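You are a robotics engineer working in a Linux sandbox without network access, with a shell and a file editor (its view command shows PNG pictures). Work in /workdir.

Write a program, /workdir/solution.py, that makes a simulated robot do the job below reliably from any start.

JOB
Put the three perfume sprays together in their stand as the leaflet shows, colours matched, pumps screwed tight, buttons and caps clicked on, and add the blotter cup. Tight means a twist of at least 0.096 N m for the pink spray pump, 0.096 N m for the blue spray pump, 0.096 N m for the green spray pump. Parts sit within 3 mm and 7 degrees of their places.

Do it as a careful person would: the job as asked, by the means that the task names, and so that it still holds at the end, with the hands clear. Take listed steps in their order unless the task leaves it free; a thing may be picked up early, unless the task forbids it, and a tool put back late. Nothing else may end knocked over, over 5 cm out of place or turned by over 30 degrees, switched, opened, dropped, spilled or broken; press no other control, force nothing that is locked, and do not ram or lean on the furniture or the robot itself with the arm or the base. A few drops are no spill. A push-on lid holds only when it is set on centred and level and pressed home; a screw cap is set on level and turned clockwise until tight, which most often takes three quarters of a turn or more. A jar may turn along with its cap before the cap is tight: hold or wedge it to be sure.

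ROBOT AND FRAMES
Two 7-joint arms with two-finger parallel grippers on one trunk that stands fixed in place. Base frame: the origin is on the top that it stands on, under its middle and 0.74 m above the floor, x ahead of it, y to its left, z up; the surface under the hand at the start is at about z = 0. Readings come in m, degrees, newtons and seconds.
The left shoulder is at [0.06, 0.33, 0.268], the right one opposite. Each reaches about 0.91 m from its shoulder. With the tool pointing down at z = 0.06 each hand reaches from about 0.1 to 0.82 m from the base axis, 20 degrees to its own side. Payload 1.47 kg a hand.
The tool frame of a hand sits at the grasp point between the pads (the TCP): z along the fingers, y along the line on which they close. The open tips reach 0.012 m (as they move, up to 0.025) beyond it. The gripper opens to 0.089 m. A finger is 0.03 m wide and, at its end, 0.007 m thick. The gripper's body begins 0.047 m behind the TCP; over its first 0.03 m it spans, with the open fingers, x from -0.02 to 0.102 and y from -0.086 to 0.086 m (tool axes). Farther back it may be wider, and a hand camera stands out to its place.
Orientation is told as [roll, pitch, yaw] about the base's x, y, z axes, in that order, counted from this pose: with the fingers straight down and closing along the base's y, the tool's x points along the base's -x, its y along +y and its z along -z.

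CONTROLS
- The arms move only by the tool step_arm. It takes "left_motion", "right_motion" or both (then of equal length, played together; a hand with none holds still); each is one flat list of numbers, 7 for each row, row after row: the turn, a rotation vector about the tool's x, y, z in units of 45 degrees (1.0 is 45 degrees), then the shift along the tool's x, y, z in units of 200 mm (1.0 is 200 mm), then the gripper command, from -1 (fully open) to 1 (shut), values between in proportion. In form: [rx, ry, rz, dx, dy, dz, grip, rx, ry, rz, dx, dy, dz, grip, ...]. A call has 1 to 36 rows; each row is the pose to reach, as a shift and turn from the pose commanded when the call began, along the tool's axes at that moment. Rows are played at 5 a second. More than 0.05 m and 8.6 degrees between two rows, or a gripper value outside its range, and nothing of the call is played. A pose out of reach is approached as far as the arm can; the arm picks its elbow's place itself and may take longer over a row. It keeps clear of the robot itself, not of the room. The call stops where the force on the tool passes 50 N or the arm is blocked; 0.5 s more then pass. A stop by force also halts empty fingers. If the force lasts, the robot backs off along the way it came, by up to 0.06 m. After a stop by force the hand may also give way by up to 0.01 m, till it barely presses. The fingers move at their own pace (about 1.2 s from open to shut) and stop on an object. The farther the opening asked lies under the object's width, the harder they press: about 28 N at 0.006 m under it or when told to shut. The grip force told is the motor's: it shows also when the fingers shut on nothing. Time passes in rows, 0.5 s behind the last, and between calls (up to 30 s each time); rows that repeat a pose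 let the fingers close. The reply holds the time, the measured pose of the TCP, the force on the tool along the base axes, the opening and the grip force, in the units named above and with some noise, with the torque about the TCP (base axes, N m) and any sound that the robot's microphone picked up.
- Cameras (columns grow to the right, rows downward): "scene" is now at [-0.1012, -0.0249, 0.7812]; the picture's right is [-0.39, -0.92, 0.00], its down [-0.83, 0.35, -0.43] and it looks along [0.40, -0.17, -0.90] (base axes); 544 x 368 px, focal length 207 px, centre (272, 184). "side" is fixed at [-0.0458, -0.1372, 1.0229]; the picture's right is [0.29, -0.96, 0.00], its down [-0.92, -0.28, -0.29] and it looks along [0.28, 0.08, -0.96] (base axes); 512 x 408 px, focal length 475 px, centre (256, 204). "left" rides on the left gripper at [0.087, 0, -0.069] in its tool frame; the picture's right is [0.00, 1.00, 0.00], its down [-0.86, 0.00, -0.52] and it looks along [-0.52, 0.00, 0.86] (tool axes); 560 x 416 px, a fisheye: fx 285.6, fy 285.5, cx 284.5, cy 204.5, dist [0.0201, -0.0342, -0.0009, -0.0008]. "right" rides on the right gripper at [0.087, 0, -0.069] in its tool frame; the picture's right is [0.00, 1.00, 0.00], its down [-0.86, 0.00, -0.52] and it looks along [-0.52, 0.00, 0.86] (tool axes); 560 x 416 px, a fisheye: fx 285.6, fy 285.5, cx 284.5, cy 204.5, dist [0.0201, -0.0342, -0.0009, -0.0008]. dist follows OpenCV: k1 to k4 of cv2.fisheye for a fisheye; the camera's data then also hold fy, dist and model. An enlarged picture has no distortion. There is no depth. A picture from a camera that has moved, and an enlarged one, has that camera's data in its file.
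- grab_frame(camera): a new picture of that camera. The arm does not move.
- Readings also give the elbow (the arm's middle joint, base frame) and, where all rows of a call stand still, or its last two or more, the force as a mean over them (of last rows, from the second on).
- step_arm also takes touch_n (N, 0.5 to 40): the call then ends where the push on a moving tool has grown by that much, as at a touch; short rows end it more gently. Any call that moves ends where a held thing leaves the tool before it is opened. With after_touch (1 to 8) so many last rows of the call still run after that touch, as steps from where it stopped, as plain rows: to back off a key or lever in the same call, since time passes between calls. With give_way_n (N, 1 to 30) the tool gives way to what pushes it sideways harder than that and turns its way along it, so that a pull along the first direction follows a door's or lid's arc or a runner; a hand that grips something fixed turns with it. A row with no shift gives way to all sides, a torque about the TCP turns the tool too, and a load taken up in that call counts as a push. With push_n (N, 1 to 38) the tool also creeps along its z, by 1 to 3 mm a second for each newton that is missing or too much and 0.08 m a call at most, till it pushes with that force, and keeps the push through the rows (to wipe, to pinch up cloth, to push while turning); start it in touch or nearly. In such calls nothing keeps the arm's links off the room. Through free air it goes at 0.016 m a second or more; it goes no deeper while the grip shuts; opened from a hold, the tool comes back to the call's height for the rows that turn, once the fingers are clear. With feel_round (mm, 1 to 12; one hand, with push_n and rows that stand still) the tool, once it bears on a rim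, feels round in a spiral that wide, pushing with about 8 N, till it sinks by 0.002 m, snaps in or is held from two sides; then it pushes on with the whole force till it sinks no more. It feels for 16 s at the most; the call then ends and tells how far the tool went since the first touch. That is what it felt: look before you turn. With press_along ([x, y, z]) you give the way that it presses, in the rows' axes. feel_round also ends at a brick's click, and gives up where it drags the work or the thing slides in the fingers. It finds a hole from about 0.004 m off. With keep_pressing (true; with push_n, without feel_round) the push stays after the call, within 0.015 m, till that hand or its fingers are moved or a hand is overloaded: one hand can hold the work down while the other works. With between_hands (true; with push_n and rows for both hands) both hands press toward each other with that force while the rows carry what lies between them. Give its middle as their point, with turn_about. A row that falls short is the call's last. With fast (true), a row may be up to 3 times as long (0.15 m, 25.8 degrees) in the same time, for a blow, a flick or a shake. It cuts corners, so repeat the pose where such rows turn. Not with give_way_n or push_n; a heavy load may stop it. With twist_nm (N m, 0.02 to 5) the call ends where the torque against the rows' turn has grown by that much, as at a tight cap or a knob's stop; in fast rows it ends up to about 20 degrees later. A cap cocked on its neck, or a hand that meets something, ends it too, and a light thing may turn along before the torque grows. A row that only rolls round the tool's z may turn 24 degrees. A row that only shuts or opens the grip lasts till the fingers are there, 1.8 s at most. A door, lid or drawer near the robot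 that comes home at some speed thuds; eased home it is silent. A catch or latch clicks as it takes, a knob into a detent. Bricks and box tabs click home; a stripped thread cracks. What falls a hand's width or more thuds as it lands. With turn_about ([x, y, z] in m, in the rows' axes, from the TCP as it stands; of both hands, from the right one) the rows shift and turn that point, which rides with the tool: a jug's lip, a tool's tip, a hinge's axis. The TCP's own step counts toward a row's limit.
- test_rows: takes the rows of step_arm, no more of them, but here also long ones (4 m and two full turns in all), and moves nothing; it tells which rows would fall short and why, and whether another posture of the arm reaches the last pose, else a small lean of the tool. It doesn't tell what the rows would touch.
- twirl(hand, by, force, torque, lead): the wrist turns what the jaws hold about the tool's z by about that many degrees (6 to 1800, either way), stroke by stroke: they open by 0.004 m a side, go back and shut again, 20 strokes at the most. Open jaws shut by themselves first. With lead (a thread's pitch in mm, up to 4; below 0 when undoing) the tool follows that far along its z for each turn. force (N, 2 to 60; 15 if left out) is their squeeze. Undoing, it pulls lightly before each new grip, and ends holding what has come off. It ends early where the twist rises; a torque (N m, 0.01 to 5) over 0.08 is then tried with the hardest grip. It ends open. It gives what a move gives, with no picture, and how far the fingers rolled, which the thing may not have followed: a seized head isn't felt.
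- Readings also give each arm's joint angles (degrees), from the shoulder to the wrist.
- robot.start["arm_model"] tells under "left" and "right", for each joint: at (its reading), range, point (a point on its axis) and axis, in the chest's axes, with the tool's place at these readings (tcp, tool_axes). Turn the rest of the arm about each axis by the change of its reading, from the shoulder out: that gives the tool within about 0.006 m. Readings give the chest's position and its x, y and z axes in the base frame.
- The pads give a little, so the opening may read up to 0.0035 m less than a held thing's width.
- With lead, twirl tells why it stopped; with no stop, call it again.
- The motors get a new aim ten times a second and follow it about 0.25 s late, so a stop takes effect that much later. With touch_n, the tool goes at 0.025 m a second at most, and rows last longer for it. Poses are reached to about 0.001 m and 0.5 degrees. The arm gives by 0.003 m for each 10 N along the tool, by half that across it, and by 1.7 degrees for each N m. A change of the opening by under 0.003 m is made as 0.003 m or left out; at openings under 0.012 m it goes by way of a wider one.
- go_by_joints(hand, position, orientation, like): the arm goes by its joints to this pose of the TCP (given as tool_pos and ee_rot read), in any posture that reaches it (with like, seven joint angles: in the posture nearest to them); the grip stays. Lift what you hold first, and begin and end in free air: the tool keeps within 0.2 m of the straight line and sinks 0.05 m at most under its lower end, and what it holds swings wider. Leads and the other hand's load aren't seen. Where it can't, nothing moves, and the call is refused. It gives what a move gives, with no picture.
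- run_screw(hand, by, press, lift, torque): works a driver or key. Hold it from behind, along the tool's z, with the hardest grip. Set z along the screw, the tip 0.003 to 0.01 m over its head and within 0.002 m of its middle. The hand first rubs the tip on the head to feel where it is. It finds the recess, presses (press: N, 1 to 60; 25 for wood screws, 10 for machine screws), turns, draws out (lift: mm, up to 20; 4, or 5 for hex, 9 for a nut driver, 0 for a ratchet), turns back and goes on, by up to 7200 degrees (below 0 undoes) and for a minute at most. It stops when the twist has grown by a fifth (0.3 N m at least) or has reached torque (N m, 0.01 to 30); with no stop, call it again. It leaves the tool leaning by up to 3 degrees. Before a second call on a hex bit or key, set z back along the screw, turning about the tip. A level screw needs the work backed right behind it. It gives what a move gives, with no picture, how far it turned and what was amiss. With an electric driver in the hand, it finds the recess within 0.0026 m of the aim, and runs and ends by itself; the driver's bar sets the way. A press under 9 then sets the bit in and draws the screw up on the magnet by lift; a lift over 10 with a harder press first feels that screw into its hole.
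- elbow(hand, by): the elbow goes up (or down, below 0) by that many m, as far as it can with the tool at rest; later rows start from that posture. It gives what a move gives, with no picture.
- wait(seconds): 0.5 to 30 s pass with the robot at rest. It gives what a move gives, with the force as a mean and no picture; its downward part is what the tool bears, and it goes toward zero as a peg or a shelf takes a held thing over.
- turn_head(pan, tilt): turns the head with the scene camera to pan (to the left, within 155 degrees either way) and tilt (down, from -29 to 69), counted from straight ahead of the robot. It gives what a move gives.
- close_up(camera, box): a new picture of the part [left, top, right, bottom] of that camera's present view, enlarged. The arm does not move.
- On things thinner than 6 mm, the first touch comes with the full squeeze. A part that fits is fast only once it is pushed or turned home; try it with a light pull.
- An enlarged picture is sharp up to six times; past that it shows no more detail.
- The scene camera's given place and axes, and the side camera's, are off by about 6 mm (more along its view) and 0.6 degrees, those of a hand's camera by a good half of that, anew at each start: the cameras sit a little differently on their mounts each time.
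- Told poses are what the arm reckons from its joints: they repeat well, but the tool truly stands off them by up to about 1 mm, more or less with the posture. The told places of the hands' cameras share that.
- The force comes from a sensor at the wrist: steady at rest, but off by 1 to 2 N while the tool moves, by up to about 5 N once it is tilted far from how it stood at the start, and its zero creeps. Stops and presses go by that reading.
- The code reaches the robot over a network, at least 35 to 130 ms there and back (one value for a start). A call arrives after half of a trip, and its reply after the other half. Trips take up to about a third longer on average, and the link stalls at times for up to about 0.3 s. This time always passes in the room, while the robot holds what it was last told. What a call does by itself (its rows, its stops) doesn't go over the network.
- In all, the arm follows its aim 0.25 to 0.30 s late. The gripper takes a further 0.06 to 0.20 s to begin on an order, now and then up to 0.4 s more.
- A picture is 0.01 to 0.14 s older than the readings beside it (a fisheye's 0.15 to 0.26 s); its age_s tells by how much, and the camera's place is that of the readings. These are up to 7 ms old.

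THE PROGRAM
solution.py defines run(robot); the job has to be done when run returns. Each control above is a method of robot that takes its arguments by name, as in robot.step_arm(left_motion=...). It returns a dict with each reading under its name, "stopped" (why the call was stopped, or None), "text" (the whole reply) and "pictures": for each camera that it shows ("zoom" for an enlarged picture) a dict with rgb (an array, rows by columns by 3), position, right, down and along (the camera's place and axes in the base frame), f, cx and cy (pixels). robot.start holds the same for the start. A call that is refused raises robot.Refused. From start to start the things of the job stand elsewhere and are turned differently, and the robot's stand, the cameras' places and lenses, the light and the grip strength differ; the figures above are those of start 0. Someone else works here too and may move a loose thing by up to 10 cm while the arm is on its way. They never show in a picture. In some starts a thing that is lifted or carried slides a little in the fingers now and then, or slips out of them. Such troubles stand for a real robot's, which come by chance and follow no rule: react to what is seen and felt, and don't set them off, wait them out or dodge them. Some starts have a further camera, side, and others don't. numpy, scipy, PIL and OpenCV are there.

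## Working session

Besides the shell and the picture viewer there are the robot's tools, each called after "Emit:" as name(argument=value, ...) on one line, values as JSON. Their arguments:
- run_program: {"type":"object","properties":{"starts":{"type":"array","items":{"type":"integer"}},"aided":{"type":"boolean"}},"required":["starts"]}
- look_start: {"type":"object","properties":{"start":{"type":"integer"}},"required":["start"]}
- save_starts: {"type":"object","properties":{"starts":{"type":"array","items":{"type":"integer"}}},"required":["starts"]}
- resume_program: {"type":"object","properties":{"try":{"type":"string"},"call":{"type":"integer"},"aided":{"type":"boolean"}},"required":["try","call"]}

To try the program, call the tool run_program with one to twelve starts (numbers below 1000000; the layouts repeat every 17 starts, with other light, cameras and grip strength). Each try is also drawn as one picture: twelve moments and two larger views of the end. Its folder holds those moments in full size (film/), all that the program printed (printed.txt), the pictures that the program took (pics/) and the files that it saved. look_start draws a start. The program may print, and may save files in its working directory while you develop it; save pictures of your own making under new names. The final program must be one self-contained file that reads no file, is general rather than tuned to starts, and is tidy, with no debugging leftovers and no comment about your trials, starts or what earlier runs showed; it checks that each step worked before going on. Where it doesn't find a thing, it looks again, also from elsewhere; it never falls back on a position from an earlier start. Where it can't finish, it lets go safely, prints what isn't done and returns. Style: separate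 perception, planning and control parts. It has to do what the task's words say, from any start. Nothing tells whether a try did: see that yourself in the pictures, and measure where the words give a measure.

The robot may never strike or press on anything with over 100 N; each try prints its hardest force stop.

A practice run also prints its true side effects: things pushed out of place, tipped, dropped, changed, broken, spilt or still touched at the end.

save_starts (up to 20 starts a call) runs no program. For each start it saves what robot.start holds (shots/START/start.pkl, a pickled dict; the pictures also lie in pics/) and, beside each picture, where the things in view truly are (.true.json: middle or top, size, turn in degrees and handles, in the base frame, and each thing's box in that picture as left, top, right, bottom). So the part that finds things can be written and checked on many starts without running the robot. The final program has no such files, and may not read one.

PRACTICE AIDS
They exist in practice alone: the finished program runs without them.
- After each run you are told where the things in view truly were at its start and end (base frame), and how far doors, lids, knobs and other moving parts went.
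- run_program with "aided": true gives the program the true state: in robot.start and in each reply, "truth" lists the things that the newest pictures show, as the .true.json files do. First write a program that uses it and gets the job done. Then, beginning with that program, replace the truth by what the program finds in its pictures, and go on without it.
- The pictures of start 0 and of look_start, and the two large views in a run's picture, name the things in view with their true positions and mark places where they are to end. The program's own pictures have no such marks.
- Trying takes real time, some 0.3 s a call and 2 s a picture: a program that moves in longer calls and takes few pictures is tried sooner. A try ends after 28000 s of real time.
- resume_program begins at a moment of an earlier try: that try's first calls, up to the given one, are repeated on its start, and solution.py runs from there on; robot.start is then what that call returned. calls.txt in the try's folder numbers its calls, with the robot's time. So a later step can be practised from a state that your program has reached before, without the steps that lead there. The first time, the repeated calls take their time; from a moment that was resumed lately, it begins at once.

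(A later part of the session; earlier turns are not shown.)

```bash
cd /workdir && cat src/65_plan.py src/70_arm.py src/75_crew.py
```

```text
# ----------------------------------------------------------------------------
# Planning: where each part belongs, and how to get it there
# ----------------------------------------------------------------------------

# Heights of a part's foot over the pocket's floor: when it is home, when it rests loose, and when it meets its seat.
# Up to leeway over loose, it can't be resting on a rim. drops: how far over its lowest place a hand may leave it.
Seat = collections.namedtuple("Seat", "home loose rim leeway drops")
SEATS = {
    "bottle": Seat(0.0, 0.0, STAND_TOP - POCKET_FLOOR, 0.007, (0,)),
    "pump": Seat(COLLAR_HOME, COLLAR_HOME + 0.006, BOTTLE_TOP - TUBE_END, 0.006, (0, 0.002, 0.004)),
    "button": Seat(COLLAR_HOME + CROWN_TOP, COLLAR_HOME + 0.0261, COLLAR_HOME + STEM_TOP, 0.001, (0, 0.003)),
    "cap": Seat(COLLAR_HOME + COLLAR_TOP, COLLAR_HOME + 0.0145, COLLAR_HOME + CROWN_TOP + 0.013, 0.003, (0, 0.002)),
    "cup": Seat(0.0, 0.0, STAND_TOP - POCKET_FLOOR, 0.007, (0,)),
}
PUSH_ON = ("button", "cap")


def support_of(part):
    """The name of the thing that tells where the part's seat is."""
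    return f"{part.colour} pump" if part.kind in PUSH_ON else "stand"


def seat_pose(world, part, height):
    support = world[support_of(part)]
    if support.kind == "stand":
        return support.pose @ frame(origin=(world.pockets.get(part.colour, CUP_POCKET), 0, POCKET_FLOOR + height))
    return shifted(support.pose, (height - COLLAR_HOME) * Z)


def seat_offset(world, part):
    return transform(inverse(seat_pose(world, part, 0)), part.pose[:3, 3])


def is_on_seat(world, part):
    seat, (x, y, z) = SEATS[part.kind], seat_offset(world, part)
    return np.hypot(x, y) < 0.003 and seat.home - 0.003 < z < seat.loose + 0.005 and angle_between(part.axis, Z) < 10


def sight_on_seat(world, part, view):
    """The part as this view shows it on its seat, at some height between home and loose; or None."""
    seat = SEATS[part.kind]
    model = Thing(part.kind, part.colour, solids=solids_of(part.kind, part.colour, STAND_TOP - POCKET_FLOOR))
    others = world.others(part.name, "stand", *[f"{part.colour} {kind}" for kind in ("pump", "button") if part.kind == "cap"])
    places = [model.at(seat_pose(world, part, height)) for height in np.linspace(seat.home, seat.loose + 0.001, 15)]
    fit = max((fit_across(place, view, others, 0.002) for place in places[::7]), key=lambda fit: fit.agreement)
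    sight = unit(model.at(fit.pose).centre - view.eye)
    misses = [np.linalg.norm(np.cross(place.centre - view.eye, sight)) for place in places]
    return part.at(places[np.argmin(misses)].pose) if fit.agreement > 0.45 and min(misses) < 0.0025 else None


def open_spots(world, part, goal, count):
    """Places on the table with much room round them, near the part and its goal."""
    places = Chart((0.1, -0.6), (0.55, 0.75), 0.025).places()
    low, high = (world.clearance(places + z * Z, (part.name,), 0.2) for z in (0.005, 0.15))
    detour = sum(np.linalg.norm((places - end) * (1, 1, 0), axis=1) for end in (part.centre, goal))
    merits = np.where(low > part.radius + 0.015, ramp(low, 0, 0.09) + ramp(high, 0.05, 0.22) - detour, -np.inf)
    spots = []
    while len(spots) < count and np.isfinite(merits.max()):
        spots.append(places[np.argmax(merits)])
        merits[np.linalg.norm(places - spots[-1], axis=1) < 0.09] = -np.inf
    return spots


def resting_places(part, spot):
    """The part at the spot in each way that it can rest, right way up if it stands."""
    return [rested(part, turn(Z, yaw) @ turns[0], spot, 0.0)
            for turns in resting_axes(part.kind) for yaw in range(0, 360, 30)
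            if yaw == 0 or turns[0][2, 2] < 0.5 or (part.kind == "bottle" and yaw < 180)]


class Planner:
    DEAREST = 16.0       # a plan that costs more is not tried
    GOOD_ENOUGH = 5.5    # a direct plan below this cost is taken at once

    def __init__(self, world, chains):
        self.world, self.chains = world, chains
        self.vetoes = {hand: [] for hand in chains}
        self.busy_hand = HANDS[0]
        self.set_downs = collections.Counter()

    def berths(self, part, lift=None, cost=0.0, grips=None, hands=HANDS):
        return [Berth(self.world, hand, self.chains[hand], self.vetoes[hand], part, grips or grips_for(part.kind),
                      lift, cost + 0.15 * (hand != self.busy_hand)) for hand in hands]

    def transfer(self, part):
        """The part's next move: onto its seat, or to a place on the table from where that is easier; or None."""
        seat = SEATS[part.kind]
        sources = self.berths(part)
        lowest = seat.home if part.kind in PUSH_ON else seat.loose
        targets = [berth for drop in seat.drops for berth in self.berths(
            part.at(seat_pose(self.world, part, lowest + drop)), seat.rim + 0.008 - lowest - drop, 400 * drop)]
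        best = best_transfer(sources, targets, self.DEAREST)
        if best and best.cost < self.GOOD_ENOUGH + 2 * self.set_downs[part.name]:
            return best
        bound = best.cost if best else 2 * self.DEAREST
        hands = {berth.hand for berth in targets if np.isfinite(min(berth.least.values()))}
        for tried, spot in enumerate(open_spots(self.world, part, targets[0].part.centre, 8)):
            if tried > 2 and best:
                break
            onward = [(best_transfer(self.berths(rest, hands=sorted(hands)), targets, min(bound - 2, self.DEAREST)), rest)
                      for rest in resting_places(part, spot)]
            for second, rest in sorted((pair for pair in onward if pair[0]), key=lambda pair: pair[0].cost)[:6]:
                first = best_transfer(sources, self.berths(rest, 0.03), min(bound - second.cost - 1.5, self.DEAREST))
                if first:
                    best, bound = first, first.cost + second.cost + 1.5
        return best

    def visit(self, part):
        """The hand and the hold with which to work on a part where it sits; or None."""
        grip = working_grip(part)
        visits = [Visit(berth.hand, berth.hold(grip, self.DEAREST)) for berth in self.berths(part, 0.001, grips=[grip])]
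        return min((visit for visit in visits if visit.hold), key=lambda visit: visit.hold.cost, default=None)

    def put_down(self, hand, part, grip):
        """A place on the table for the part in the hand: the part there and the hold; or None."""
        for spot in open_spots(self.world, part, self.chains[hand].shoulder + 0.35 * X, 8):
            holds = [(rest, self.berths(rest, 0.03, grips=[grip], hands=[hand])[0].hold(grip, self.DEAREST))
                     for rest in resting_places(part, spot)]
            if any(hold for _, hold in holds):
                return min((pair for pair in holds if pair[1]), key=lambda pair: pair[1].cost)
        return None


# ----------------------------------------------------------------------------
# Control: one arm with its gripper and camera
# ----------------------------------------------------------------------------

class Trouble(Exception):
    """A step did not go as planned. The message tells what was seen."""


class Blocked(Trouble):
    """An arm did not get to where it was sent."""


class Dropped(Trouble):
    """A part has left the fingers."""


class Link:
    """Calls the robot, and keeps its latest readings and what it heard."""

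    def __init__(self, robot):
        self.robot = robot
        self.readings = robot.start
        self.sounds = []

    def call(self, control, **arguments):
        try:
            reply = getattr(self.robot, control)(**arguments)
        except self.robot.Refused as refusal:
            raise Blocked(f"{control} was refused: {refusal}") from refusal
        if "left_tool_pos" in reply:
            self.readings = reply
        self.sounds += [line for line in reply["text"].splitlines() if line.startswith("heard")]
        return reply

    def clicked(self):
        return any("snap" in sound or "click" in sound for sound in self.sounds)


class Arm:
    ROWS_PER_CALL = 20
    GIVE = 0.0005      # metres by which the arm yields to each newton
    OUTWARD = 0.42     # a push downward also drives the hand away from the shoulder, by this share

    def __init__(self, link, hand):
        self.link, self.hand = link, hand
        self.chain = Chain(link.robot.start, hand)
        self.lens = link.robot.start["pictures"][hand]
        self.aim = self.pose
        self.asked_opening = self.opening
        self.told_mounts = [inverse(self.pose) @ camera_pose(self.lens)]
        self.mount = self.told_mounts[0]
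        self.table_tone = None

    def read(self, name):
        return np.array(self.link.readings[f"{self.hand}_{name}"], float)

    @property
    def pose(self):
        axes = Rotation.from_euler("xyz", self.read("ee_rot"), degrees=True).as_matrix()
        return frame(axes @ FINGERS_DOWN, self.read("tool_pos"))

    @property
    def joints(self):
        return np.radians(self.read("joint angles"))

    @property
    def opening(self):
        return float(self.read("grip_width"))

    @property
    def force(self):
        return self.read("mean force" if f"{self.hand}_mean force" in self.link.readings else "ft_force")

    def rows(self, poses):
        steps = inverse(self.aim) @ np.array(poses)
        turns = Rotation.from_matrix(steps[:, :3, :3]).as_rotvec(degrees=True)
        for before, after in zip(turns, turns[1:]):
            if np.linalg.norm(after - before) > 180:
                after -= 360 * unit(after)
        rows = np.column_stack([turns / 45, steps[:, :3, 3] / 0.2,
                                np.full(len(poses), np.clip(1 - 2 * self.asked_opening / FULL_OPENING, -1, 1))])
        return {f"{self.hand}_motion": rows.ravel().tolist()}

    def play(self, poses, **guards):
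        """Send the poses as rows. Returns why the robot stopped short, or None."""
        for first in range(0, len(poses), self.ROWS_PER_CALL):
            batch = poses[first:first + self.ROWS_PER_CALL]
            stopped = self.link.call("step_arm", **self.rows(batch), **guards)["stopped"]
            self.aim = self.pose if stopped else batch[-1]
            if stopped and "left the tool" in stopped:
                raise Dropped(f"the part slipped out of the {self.hand} hand")
            if stopped:
                return stopped
        return None

    def move(self, *poses, stride=0.04):
        """Go through free air, and come to rest at the last pose."""
        stopped = self.play(subdivide([self.aim, *poses], stride, 8) + [poses[-1]] * 2)
        distance, angle = gap_between(self.pose, poses[-1])
        missed = distance > 0.004 or angle > 2.5
        self.aim = self.pose if missed else blend(self.aim, self.pose, 0.5)
        if stopped or missed:
            raise Blocked(f"the {self.hand} arm fell short of a pose ({stopped or 'no stop was told'})")

    def settle(self, pose):
        """Go to a pose close by, and correct till it is met closely."""
        for _ in range(3):
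            self.move(pose, stride=0.01)
            distance, angle = gap_between(self.pose, pose)
            if distance < 0.0006 and angle < 0.6:
                return

    def feel(self, pose, newtons, stride=0.005):
        """Go slowly toward the pose. Returns whether something was touched on the way."""
        stopped = self.play(subdivide([self.aim, pose], stride, 4) + [pose] * 2, touch_n=newtons)
        if stopped and "force on the tool changed" not in stopped:
            raise Blocked(f"the {self.hand} arm was stopped: {stopped}")
        return bool(stopped)

    def push(self, newtons, floor, until=lambda: False):
        """Push straight down with up to this force, the TCP going no lower than floor, then ease off."""
        start = self.pose[:3, 3]
        inward = unit((self.chain.shoulder - start) * (1, 1, 0))
        self.play([self.aim] * 2)
        zero, force, correction, hardest = self.force, np.zeros(3), np.zeros(3), 0.0
        for _ in range(40):
            sink = np.clip((newtons - force[2]) * self.GIVE * 1.2, 0.001, 0.0025)
            step = correction - sink * Z + inward * sink * self.OUTWARD * (force[2] > 1 or newtons > 15)
            stopped = self.play([shifted(self.aim, step)] * 3)
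            force = self.force - zero
            hardest = max(hardest, force[2])
            if stopped or hardest >= newtons or self.pose[2, 3] <= floor or until():
                break
            drift = (self.pose[:3, 3] - start) * (0.7 if newtons > 15 else 0)
            correction = (0.7 * self.GIVE * force - drift) * (1, 1, 0)
        reached = self.pose
        self.play([blend(self.aim, reached, share) for share in (0.35, 0.7, 1, 1, 1)])
        return hardest

    def grip(self, opening):
        self.asked_opening = opening
        self.play([self.aim] * 2)
        return self.opening

    def reaches(self, route, *last):
        """The robot's own word on whether it can follow the route and go on to the last poses."""
        poses = [route[k] for k in np.unique(np.linspace(0, len(route) - 1, 32).round().astype(int))] + list(last)
        return "every row is in reach" in self.link.call("test_rows", **self.rows(poses))["text"]

    def take_posture(self, pose, joints):
        angles = Rotation.from_matrix(pose[:3, :3] @ FINGERS_DOWN).as_euler("xyz", degrees=True)
        stopped = self.link.call("go_by_joints", hand=self.hand, position=pose[:3, 3].tolist(),
                                 orientation=angles.tolist(), like=np.degrees(joints).tolist())["stopped"]
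        self.aim = self.pose
        if stopped:
            raise Blocked(f"the {self.hand} arm was stopped: {stopped}")

    def twirl(self, degrees, torque):
        """Screw in what lies between the fingers. Returns whether the torque was reached."""
        reply = self.link.call("twirl", hand=self.hand, by=degrees, force=20, torque=torque, lead=THREAD_PITCH * 1000)
        self.aim, self.asked_opening = self.pose, self.opening
        return "rose to the torque" in (reply["stopped"] or "")

    def look(self, point=None, radius=None):
        """A close-up of a ball round the point, or with no point the widest square picture."""
        middle, half = np.array([self.lens["cx"], self.lens["cy"]]), np.inf
        size = np.array(self.lens["rgb"].shape[1::-1])
        if point is not None:
            local = transform(inverse(self.pose @ self.mount), point)
            middle = middle + self.lens["f"] * np.radians(angle_between(local, Z)) * unit(local[:2])
            half = self.lens["f"] * radius / np.linalg.norm(local)
        half = np.clip(half, 45, size.min() / 2)
        middle = np.clip(middle, half, size - half)
        box = np.concatenate([middle - half, middle + half]).round().astype(int).tolist()
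        picture = self.link.call("close_up", camera=self.hand, box=box)["pictures"]["zoom"]
        self.told_mounts.append(inverse(self.pose) @ camera_pose(picture))
        told = np.median(self.told_mounts, axis=0)
        tool = camera_pose(picture) @ inverse(frame(nearest_axes(told[:3, :3]), told[:3, 3]))
        return View(picture, self.hand, tool, self.mount, self.opening, self.table_tone)

    def calibrate(self):
        """Find the camera's true place from its view of the fingers. Returns whether that worked."""
        self.table_tone = self.table_tone or self.look().table
        views = []
        for opening in (0.085, 0.05, 0.02):
            self.grip(opening)
            views.append(self.look(transform(self.pose, 0.01 * Z), 0.016 + opening / 2))
        mount, agreement = fit_mount(views, self.told_mounts[-1])
        self.grip(0.0)
        if agreement > 0.4:
            self.mount = mount
        return agreement > 0.4


# ----------------------------------------------------------------------------
# Control: moving about and looking for things
# ----------------------------------------------------------------------------

class Crew:
    """Both arms and what they know of the table. One arm works while the other waits aside."""

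    def __init__(self, robot):
        self.link = Link(robot)
        self.arms = {hand: Arm(self.link, hand) for hand in HANDS}
        self.world = World([arm.chain.shoulder for arm in self.arms.values()])
        self.held = {}

    def route(self, arm, goal):
        held = self.held.get(arm.hand)
        openings = (arm.opening, arm.opening if held else arm.asked_opening)
        return plan_route(self.world, arm.chain, arm.joints, arm.aim, goal, openings, held)

    def first_out_of_reach(self, arm, holds):
        """The first of the holds that the robot says it can't get to, taking them one after the other; or None."""
        poses, joints = [arm.aim], arm.joints
        for hold in holds:
            above = shifted(hold.tool, hold.loaded[-1] + 0.04 * Z)
            route, joints = plan_route(self.world, arm.chain, joints, poses[-1], above, (hold.opening,))
            poses += route
            if not arm.reaches(poses, shifted(hold.tool, hold.empty[-1]), hold.tool):
                return hold
        return None

    def travel(self, arm, goal):
        """Take the hand to the goal over everything that stands between."""
        poses, posture = self.route(arm, goal)
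        if not arm.reaches(poses):
            high = [shifted(pose, (max(CRUISE, pose[2, 3]) - pose[2, 3]) * Z) for pose in (arm.aim, goal)]
            arm.move(high[0])
            arm.take_posture(high[1], arm.chain.solve(high[1:], [posture])[0][0])
            poses = [goal]
        arm.move(*poses)

    def park(self, arm):
        aside = station_pose(arm.chain, *PARKING)
        if gap_between(arm.pose, aside)[0] > 0.02:
            self.travel(arm, aside)

    def make_way_for(self, arm):
        for other in self.arms.values():
            if other is not arm:
                self.park(other)

    def prepare(self):
        """Raise both hands, and find out how their cameras sit."""
        for arm in self.arms.values():
            arm.move(shifted(arm.pose, (CRUISE - arm.pose[2, 3]) * Z))
        for arm in self.arms.values():
            self.make_way_for(arm)
            for station in STATIONS[:3]:
                self.travel(arm, station_pose(arm.chain, *station))
                if arm.calibrate():
                    break

    def sweep(self, stops):
        """A wide view from each (arm, pose)."""
        views = []
        for arm, pose in stops:
            self.make_way_for(arm)
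            self.travel(arm, pose)
            if arm.opening > 0.005:
                arm.grip(0.0)
            views.append(arm.look())
        return views

    def zoom(self, stops, views, targets):
        """Go back to the stops that showed each (points, count) best. Returns each target's close-ups."""
        chosen = [best_views(views, points, self.world.others(), count) for points, count in targets]
        close_ups = [[] for _ in targets]
        for (arm, pose), view in reversed(list(zip(stops, views))):
            wanted = [k for k, best in enumerate(chosen) if view in best]
            if wanted:
                self.make_way_for(arm)
                self.travel(arm, pose)
            for k in wanted:
                close_ups[k].append(arm.look(targets[k][0].mean(axis=0), 0.075))
        return close_ups

    def survey(self, wanted, stops, area):
        """Look for the wanted parts, and for stand and holder while they are not known. Returns the views."""
        world, views = self.world, self.sweep(stops)
        slabs = [] if world.pockets else [find_slab(kind, views, world.fixtures) for kind in ("stand", "holder")]
        slabs = [world.put(slab) for slab in slabs if slab]
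        spots = find_spots(sorted({part.solids[0].paint for part in wanted}), views, area, world.others())
        ball = lattice(0.012, 0.012, 3) + 0.02 * Z
        targets = [(place + ball, 4) for _, place in spots]
        targets += [(transform(slab.pose, [(x * along, y * 0.039, 0.014) for along in (0.03, 0.06, 0.09)]), 3)
                    for slab in slabs for x in (-1, 1) for y in (-1, 1)]
        close_ups = self.zoom(stops, views, targets)
        for k, slab in enumerate(slabs):
            near = sum(close_ups[len(spots) + 4 * k:][:4], [])
            slab = world.put(slab.at(fit_slab(slab, near, world.others(), 0.003).pose))
            reading = slab.kind == "stand" and read_strips(slab, near, world.others(slab.name))
            if reading:
                world.put(reading[0])
                world.pockets = reading[1]
        sightings = [sighting for (paint, place), near in zip(spots, close_ups) if len(near) > 1
                     for sighting in sight_parts([part for part in wanted if part.solids[0].paint == paint],
                                                 place, near, world.others())]
        for part in choose_parts(sightings, world.others()):
            world.put(part)
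        return views + sum(close_ups, [])

    def map_table(self, views):
        """Make the views agree with each other, then measure all things again and map the rest."""
        world = self.world
        for arm in self.arms.values():
            own = [view for view in views if view.hand == arm.hand]
            arm.mount = refine_mount(own, arm.mount, list(world.things.values()), world.others())
            for view in own:
                view.set_mount(arm.mount)
        for thing in list(world.things.values()):
            slab = thing.kind in ("stand", "holder")
            points = transform(thing.pose, thing.vertices[::4])
            near = [view for view in views if view.shows(points).any()] if slab else best_views(
                views, points, world.others(thing.name), 6)
            fit = fit_slab(thing, near, world.others(), 0.003) if slab else fit_part(thing, near, world.others(), 0.003, 5)
            world.put(thing.at(fit.pose))
        world.clutter = Clutter.carve(views, world.others())
        world.back = find_far_edge(views)

    def stations(self, turned=0, near=None):
        """Every station of both arms, or those near a place. turned (degrees) gives other ones."""
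        stops = [(arm, station_pose(arm.chain, azimuth + turned * (azimuth < 60), radius))
                 for arm in reversed(self.arms.values()) for azimuth, radius in STATIONS]
        if near is None:
            return stops
        nearest = np.argsort([np.linalg.norm(pose[:3, 3] - near) for _, pose in stops])
        return [stops[k] for k in sorted(nearest[:6])]
```

```bash
cd /workdir && cat src/80_skills.py src/90_job.py
```

```text
# ----------------------------------------------------------------------------
# Control: picking, placing and fastening
# ----------------------------------------------------------------------------

class Mislaid(Trouble):
    """A thing is not where it was thought to be."""

    def __init__(self, thing, message):
        super().__init__(message)
        self.thing = thing


class Missing(Trouble):
    """A thing was not found, wherever the cameras looked."""


class Handler:
    TOUCH = 4.0          # newtons at which a careful move ends
    ARM_ERROR = 0.0017   # a single look that moves the stand by more than this is not believed
    HARDEST_PRESS = 42.0
    TIGHT = 0.18         # newton metres, with a margin over what is asked
    # Where to try next when a part meets the rim of its seat: (toward the camera, across), in millimetres.
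    SECOND_TRIES = ((0, 0), (0.8, 0), (-0.8, 0), (0, 0.7), (0, -0.7), (1.5, 0), (-1.5, 0),
                    (0.8, 0.7), (-0.8, -0.7), (0.8, -0.7), (-0.8, 0.7))

    def __init__(self, crew):
        self.crew, self.world = crew, crew.world
        self.trail = []          # poses by which the hand can get out of where it is, the last one first
        self.heading_for = None  # the hold that the hand is on its way to
        self.grip_width = 0.0    # of the part that was picked last

    def watch(self, arm, point, radius):
        view = arm.look(point, radius)
        if arm.hand in self.crew.held:
            held = self.crew.held[arm.hand]
            view.blockers.append(held.at(view.tool @ held.pose))
        return view

    def measure(self, arm, thing, views):
        """Add a view of the thing to the views, and place the thing anew from them all."""
        others = self.world.others(thing.name)
        view = self.watch(arm, thing.centre, thing.radius + 0.015)
        fit = fit_slab if thing.kind == "stand" else functools.partial(fit_part, spin=6)
        latest = fit(thing, [view], others, 0.005)
        if latest.samples > 15 and latest.agreement < 0.4:
            raise Mislaid(thing, f"the {thing.name} is not seen where it was")
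        views.append(view)
        return self.world.put(thing.at(fit(thing.at(latest.pose), views, others, 0.002).pose))

    def creep(self, arm, pose):
        """Go on into a tight place, where nothing should be touched."""
        self.trail.append(arm.aim)
        if arm.feel(pose, self.TOUCH):
            raise Blocked(f"the {arm.hand} hand touched something on its way in")
        if gap_between(arm.pose, pose)[0] > 0.003:
            raise Blocked(f"the {arm.hand} arm fell short of a pose")

    def back_out(self, arm, way):
        start = arm.aim
        self.trail = [shifted(start, way[-1])]
        arm.move(*[shifted(start, offset) for offset in way], stride=0.012)
        self.trail = []

    def retreat(self, arm):
        """After trouble: back the way the hand came, and a little higher."""
        trail, self.trail = self.trail[::-1] or [arm.aim], []
        arm.move(*trail, shifted(trail[-1], np.clip(CRUISE - trail[-1][2, 3], 0, 0.04) * Z), stride=0.012)

    def approach(self, arm, landmark, hold, short_by=0.0):
        """Bring the fingers to the hold, following the landmark as it is seen on the way. Returns it as last seen."""
        self.crew.make_way_for(arm)
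        self.heading_for, arm.asked_opening = hold, hold.opening
        self.crew.travel(arm, shifted(hold.tool, hold.empty[-1]))
        seen, views, outward = landmark, [], unit(hold.empty[0])
        for offset in [*hold.empty[-2::-1], 0.02 * outward, short_by * outward]:
            seen = self.measure(arm, seen, views)
            distance, angle = gap_between(seen.pose, landmark.pose)
            if distance > 0.004 or angle > 8:
                raise Trouble(f"the {landmark.name} is {distance * 1000:.0f} mm and {angle:.0f} degrees off where it was")
            self.creep(arm, shifted(seen.pose @ inverse(landmark.pose) @ hold.tool, offset))
        return self.measure(arm, seen, views)

    def pick(self, arm, part, transfer):
        hold, width = transfer.pick, transfer.grip.width
        seen = self.approach(arm, part, hold)
        found = arm.grip(0.0)
        if not width - 0.004 < found < width + 0.002:
            arm.grip(hold.opening)
            raise Mislaid(part, f"the fingers shut to {found * 1000:.1f} mm on the {part.name}")
        self.crew.held[arm.hand] = clamped(seen, arm.pose, inverse(hold.tool) @ part.pose)
        self.grip_width = width
        self.world.forget(part.name)
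        self.check_hold(arm, np.cross(arm.pose[:3, 1], Z))
        self.back_out(arm, hold.loaded)
        self.check_hold(arm)

    def check_hold(self, arm, way=-Z):
        """See that the part is still in the fingers, and how it lies there now. It is likeliest to slide that way."""
        held = self.crew.held[arm.hand]
        if arm.opening < self.grip_width - 0.005:
            raise Dropped(f"the {held.name} is no longer between the fingers")
        view = arm.look(transform(arm.pose, held.centre), held.radius + 0.015)
        pose = fit_in_hand(held.at(view.tool @ held.pose), view, self.world.others(), way)
        self.crew.held[arm.hand] = held.at(inverse(view.tool) @ pose)

    def locate(self, arm, support, goal, hover):
        """Look at the support while going down to hover. Returns the small move by which this arm finds it off."""
        views = []
        seen = self.measure(arm, support, views)
        arm.move(hover)
        change = self.measure(arm, seen, views).pose @ inverse(support.pose)
        if support.kind != "stand":
            return change
        self.world.put(support)
        return change if gap_between(change @ goal.pose, goal.pose)[0] < self.ARM_ERROR else frame()

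    def place(self, arm, goal, hold, support=None):
        """Take the held part down to the goal, which may be its seat on a support, and let go. Returns whether it clicked on."""
        self.heading_for = hold
        hover, lift = shifted(hold.tool, hold.loaded[-1]), hold.loaded[-1][2] - 0.005
        self.crew.travel(arm, shifted(hover, 0.04 * Z))
        seat, pressed = SEATS[goal.kind], bool(support) and goal.kind in PUSH_ON
        stroke = seat.loose - seat_offset(self.world, goal)[2] if pressed else 0.0
        if support:
            goal = goal.at(self.locate(arm, support, goal, hover) @ goal.pose)
        self.crew.link.sounds.clear()
        tool = self.lower(arm, self.spun_to_suit(arm, goal, hold), lift, stroke, seat.leeway if support else 0.01)
        if pressed and not self.crew.link.clicked():
            arm.push(self.HARDEST_PRESS, tool[2, 3], self.crew.link.clicked)
        arm.grip(hold.opening)
        del self.crew.held[arm.hand]
        self.world.put(goal)
        self.back_out(arm, hold.empty)
        return pressed and self.crew.link.clicked()

    def spun_to_suit(self, arm, goal, hold):
        """The goal's pose, spun about its axis as the hold has it."""
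        spins = SPINS[::12] if goal.kind == "bottle" and goal.axis[2] < 0.5 else SPINS
        return min(goal.pose @ spins, key=lambda pose: gap_between(pose, hold.tool @ self.crew.held[arm.hand].pose)[1])

    def lower(self, arm, target, lift, stroke, leeway):
        """Take the held part down from that high, trying close by where it meets a rim. Returns the tool's pose for the target.

        The part is to bear on its seat at stroke over the target, and at most leeway higher.
        """
        for along, across in self.SECOND_TRIES:
            self.check_hold(arm)
            tool = target @ inverse(self.crew.held[arm.hand].pose)
            tool = shifted(tool, (along * unit(np.cross(tool[:3, 1], -Z)) + across * tool[:3, 1]) / 1000)
            self.trail, bearing = [shifted(tool, (lift + 0.02) * Z)], tool[2, 3] + stroke
            arm.settle(shifted(tool, lift * Z))
            arm.feel(shifted(tool, -0.001 * Z), 3.0, 0.003)
            met = arm.pose[2, 3]
            if met > bearing + min(leeway, 0.003):
                arm.push(10.0, bearing)
            yielded = met - arm.pose[2, 3] > 0.0008
            if arm.pose[2, 3] < bearing + leeway + 0.003 * yielded or self.crew.link.clicked():
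                return tool
            arm.move(shifted(arm.aim, (tool[2, 3] + lift - arm.aim[2, 3]) * Z), stride=0.006)
        raise Blocked(f"the {self.crew.held[arm.hand].name} does not go down into its place")

    def inspect(self, arm, part):
        """Look whether the part sits on its seat, and how high. Returns it as seen."""
        seen = sight_on_seat(self.world, part, self.watch(arm, part.centre, part.radius + 0.02))
        if not seen:
            raise Mislaid(part, f"the {part.name} is not seen on its seat")
        return self.world.put(seen)

    def hover_over(self, arm, part, hold):
        """Inspect the part from the start of the way in. Returns it as seen, and the hold that suits its height."""
        self.heading_for, arm.asked_opening = hold, hold.opening
        self.crew.travel(arm, shifted(hold.tool, hold.empty[-1]))
        seen = self.inspect(arm, part)
        return seen, hold._replace(tool=shifted(hold.tool, seen.pose[:3, 3] - part.pose[:3, 3]))

    def screw(self, arm, part, hold):
        """Screw the pump on. Returns whether the twist rose to tight."""
        self.approach(arm, part, hold)
        tight = any(arm.twirl(1500, self.TIGHT) for _ in range(2))
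        arm.grip(hold.opening)
        self.back_out(arm, hold.empty)
        return tight

    def press(self, arm, part, hold):
        """Press the part on with shut fingertips. Returns whether it clicked, or bore the full force when home."""
        home = hold.tool[2, 3] + SEATS[part.kind].home - seat_offset(self.world, part)[2]
        self.approach(arm, part, hold, 0.005)
        self.crew.link.sounds.clear()
        arm.feel(shifted(arm.aim, (home - 0.002 - arm.aim[2, 3]) * Z), self.TOUCH, 0.002)
        force = arm.push(self.HARDEST_PRESS, home - 0.003, self.crew.link.clicked)
        fast = (self.crew.link.clicked() or force >= self.HARDEST_PRESS) and arm.pose[2, 3] < home + 0.003
        self.back_out(arm, hold.empty)
        return fast


# ----------------------------------------------------------------------------
# The job
# ----------------------------------------------------------------------------

class Job:
    TRIES = 14

    def __init__(self, robot):
        self.crew = Crew(robot)
        self.world = self.crew.world
        self.planner = Planner(self.world, {hand: arm.chain for hand, arm in self.crew.arms.items()})
        self.handler = Handler(self.crew)
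        self.grip = None         # on the part that was picked last
        self.done = set()

    @property
    def arm(self):
        return self.crew.arms[self.planner.busy_hand]

    def take_stock(self):
        self.crew.prepare()
        views = []
        for turned in (0, 12, -12):
            missing = [part for part in kit_parts() if part.name not in self.world]
            if missing or not self.world.pockets:
                views += self.crew.survey(missing, self.crew.stations(turned), WORK_AREA)
        self.crew.map_table(views)

    def vetted(self, make_plan, holds_of):
        """A plan that the robot says it can follow, if need be the best one that it has doubts about."""
        vetoes = self.planner.vetoes
        for _ in range(8):
            plan = make_plan()
            if not plan:
                raise Trouble("no safe way to do the next step was found")
            self.planner.busy_hand = plan.hand
            self.crew.make_way_for(self.arm)
            doubtful = self.crew.first_out_of_reach(self.arm, holds_of(plan))
            if not doubtful or any(np.allclose(doubtful.tool, veto) for veto in vetoes[plan.hand]):
                break
            vetoes[plan.hand].append(doubtful.tool)
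        return plan

    def hover_over(self, part):
        """Go to a part that should sit on its seat. Returns it as seen, and the hold for working on it."""
        hold = self.vetted(lambda: self.planner.visit(part), lambda visit: [visit.hold]).hold
        return self.handler.hover_over(self.arm, part, hold)

    def carry(self, part):
        """Take the part to its seat, or nearer to that. Returns whether it clicked on."""
        transfer = self.vetted(lambda: self.planner.transfer(part), lambda plan: [plan.pick, plan.place])
        support = self.world[support_of(part)] if is_on_seat(self.world, transfer.goal) else None
        self.grip = transfer.grip
        self.planner.set_downs[part.name] += not support
        self.handler.pick(self.arm, part, transfer)
        clicked = self.handler.place(self.arm, transfer.goal, transfer.place, support)
        if support:
            self.handler.inspect(self.arm, self.world[part.name])
        return clicked

    def fasten(self, part):
        """Screw or press on a part that sits on its seat."""
        part, hold = self.hover_over(part)
        felt = (self.handler.screw if part.kind == "pump" else self.handler.press)(self.arm, part, hold)
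        self.handler.inspect(self.arm, part)
        if not felt:
            raise Trouble(f"the {part.name} was not felt to go home")

    def find_again(self, model):
        """Look for a part on its seat if it was there last, then round where it was, then everywhere."""
        last = self.world.last_seen.get(model.name)
        for _ in range(2 if last and is_on_seat(self.world, last) else 0):
            with contextlib.suppress(Mislaid):
                return self.hover_over(last)[0]
            self.planner.vetoes[self.arm.hand].append(self.handler.heading_for.tool)
        searches = [(self.crew.stations(near=last.centre), (last.centre - 0.2, last.centre + 0.2))] if last else []
        for stops, area in searches + [(self.crew.stations(turned), WORK_AREA) for turned in (12, -12)]:
            self.crew.survey([model], stops, area)
            if model.name in self.world:
                return self.world[model.name]
        raise Missing(f"the {model.name} is nowhere to be seen")

    def find_stand_again(self):
        """Measure the stand afresh, and move along what sits in it."""
        world = self.world
        old, pockets = world["stand"], world.pockets
        seated = [world[part.name] for part in kit_parts() if part.name in world and support_of(part) in world
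                  and is_on_seat(world, world[part.name])]
        for thing in seated + [old]:
            world.forget(thing.name)
        world.pockets = {}
        for stops in (self.crew.stations(near=old.centre), self.crew.stations(12)):
            if not world.pockets:
                self.crew.survey([], stops, WORK_AREA)
        if not world.pockets:
            world.pockets = pockets
            world.put(old)
        for part in seated:
            world.put(part.at(world["stand"].pose @ inverse(old.pose) @ part.pose))

    def put_down(self):
        """Set what the hand holds down in an open place."""
        arm = self.arm
        held = self.crew.held[arm.hand]
        plan = self.planner.put_down(arm.hand, held.at(arm.pose @ held.pose), self.grip)
        if not plan:
            raise Trouble(f"no place to set the {held.name} down was found")
        self.handler.place(arm, *plan)

    def recover(self, trouble):
        print(f"Trouble: {trouble}.")
        if isinstance(trouble, Blocked) and self.handler.heading_for:
            self.planner.vetoes[self.arm.hand].append(self.handler.heading_for.tool)
        self.handler.heading_for = None
        if isinstance(trouble, Dropped) and self.crew.held:
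            lost = self.crew.held.pop(self.arm.hand)
            self.world.last_seen[lost.name] = lost.at(self.arm.pose @ lost.pose)
        self.handler.retreat(self.arm)
        if self.crew.held:
            self.put_down()
        if isinstance(trouble, Mislaid):
            if trouble.thing.kind == "stand" or trouble.thing.name in self.done:
                self.find_stand_again()
            else:
                self.world.forget(trouble.thing.name)

    def advance(self, model):
        """Take the next step with one part. Returns whether the part is fitted."""
        part = self.world[model.name] if model.name in self.world else self.find_again(model)
        if not is_on_seat(self.world, part):
            if not self.carry(part):
                return False
        elif SEATS[part.kind].loose:
            self.fasten(part)
        if seat_offset(self.world, self.world[part.name])[2] > SEATS[part.kind].home + 0.0032:
            raise Trouble(f"the {part.name} is seen to stand too high")
        self.world.put(part.at(seat_pose(self.world, part, SEATS[part.kind].home)))
        return True

    def fit(self, model):
        trouble = None
        for _ in range(self.TRIES):
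            try:
                if trouble:
                    self.recover(trouble)
                trouble = None
                if self.advance(model):
                    return self.done.add(model.name)
            except Missing as missing:
                return print(f"Trouble: {missing}.")
            except Trouble as latest:
                trouble = latest

    def do(self):
        self.take_stock()
        for model in kit_parts():
            self.fit(model)
            if model.name not in self.done:
                return
        for arm in self.crew.arms.values():
            self.crew.park(arm)


def run(robot):
    Job(robot).do()
```

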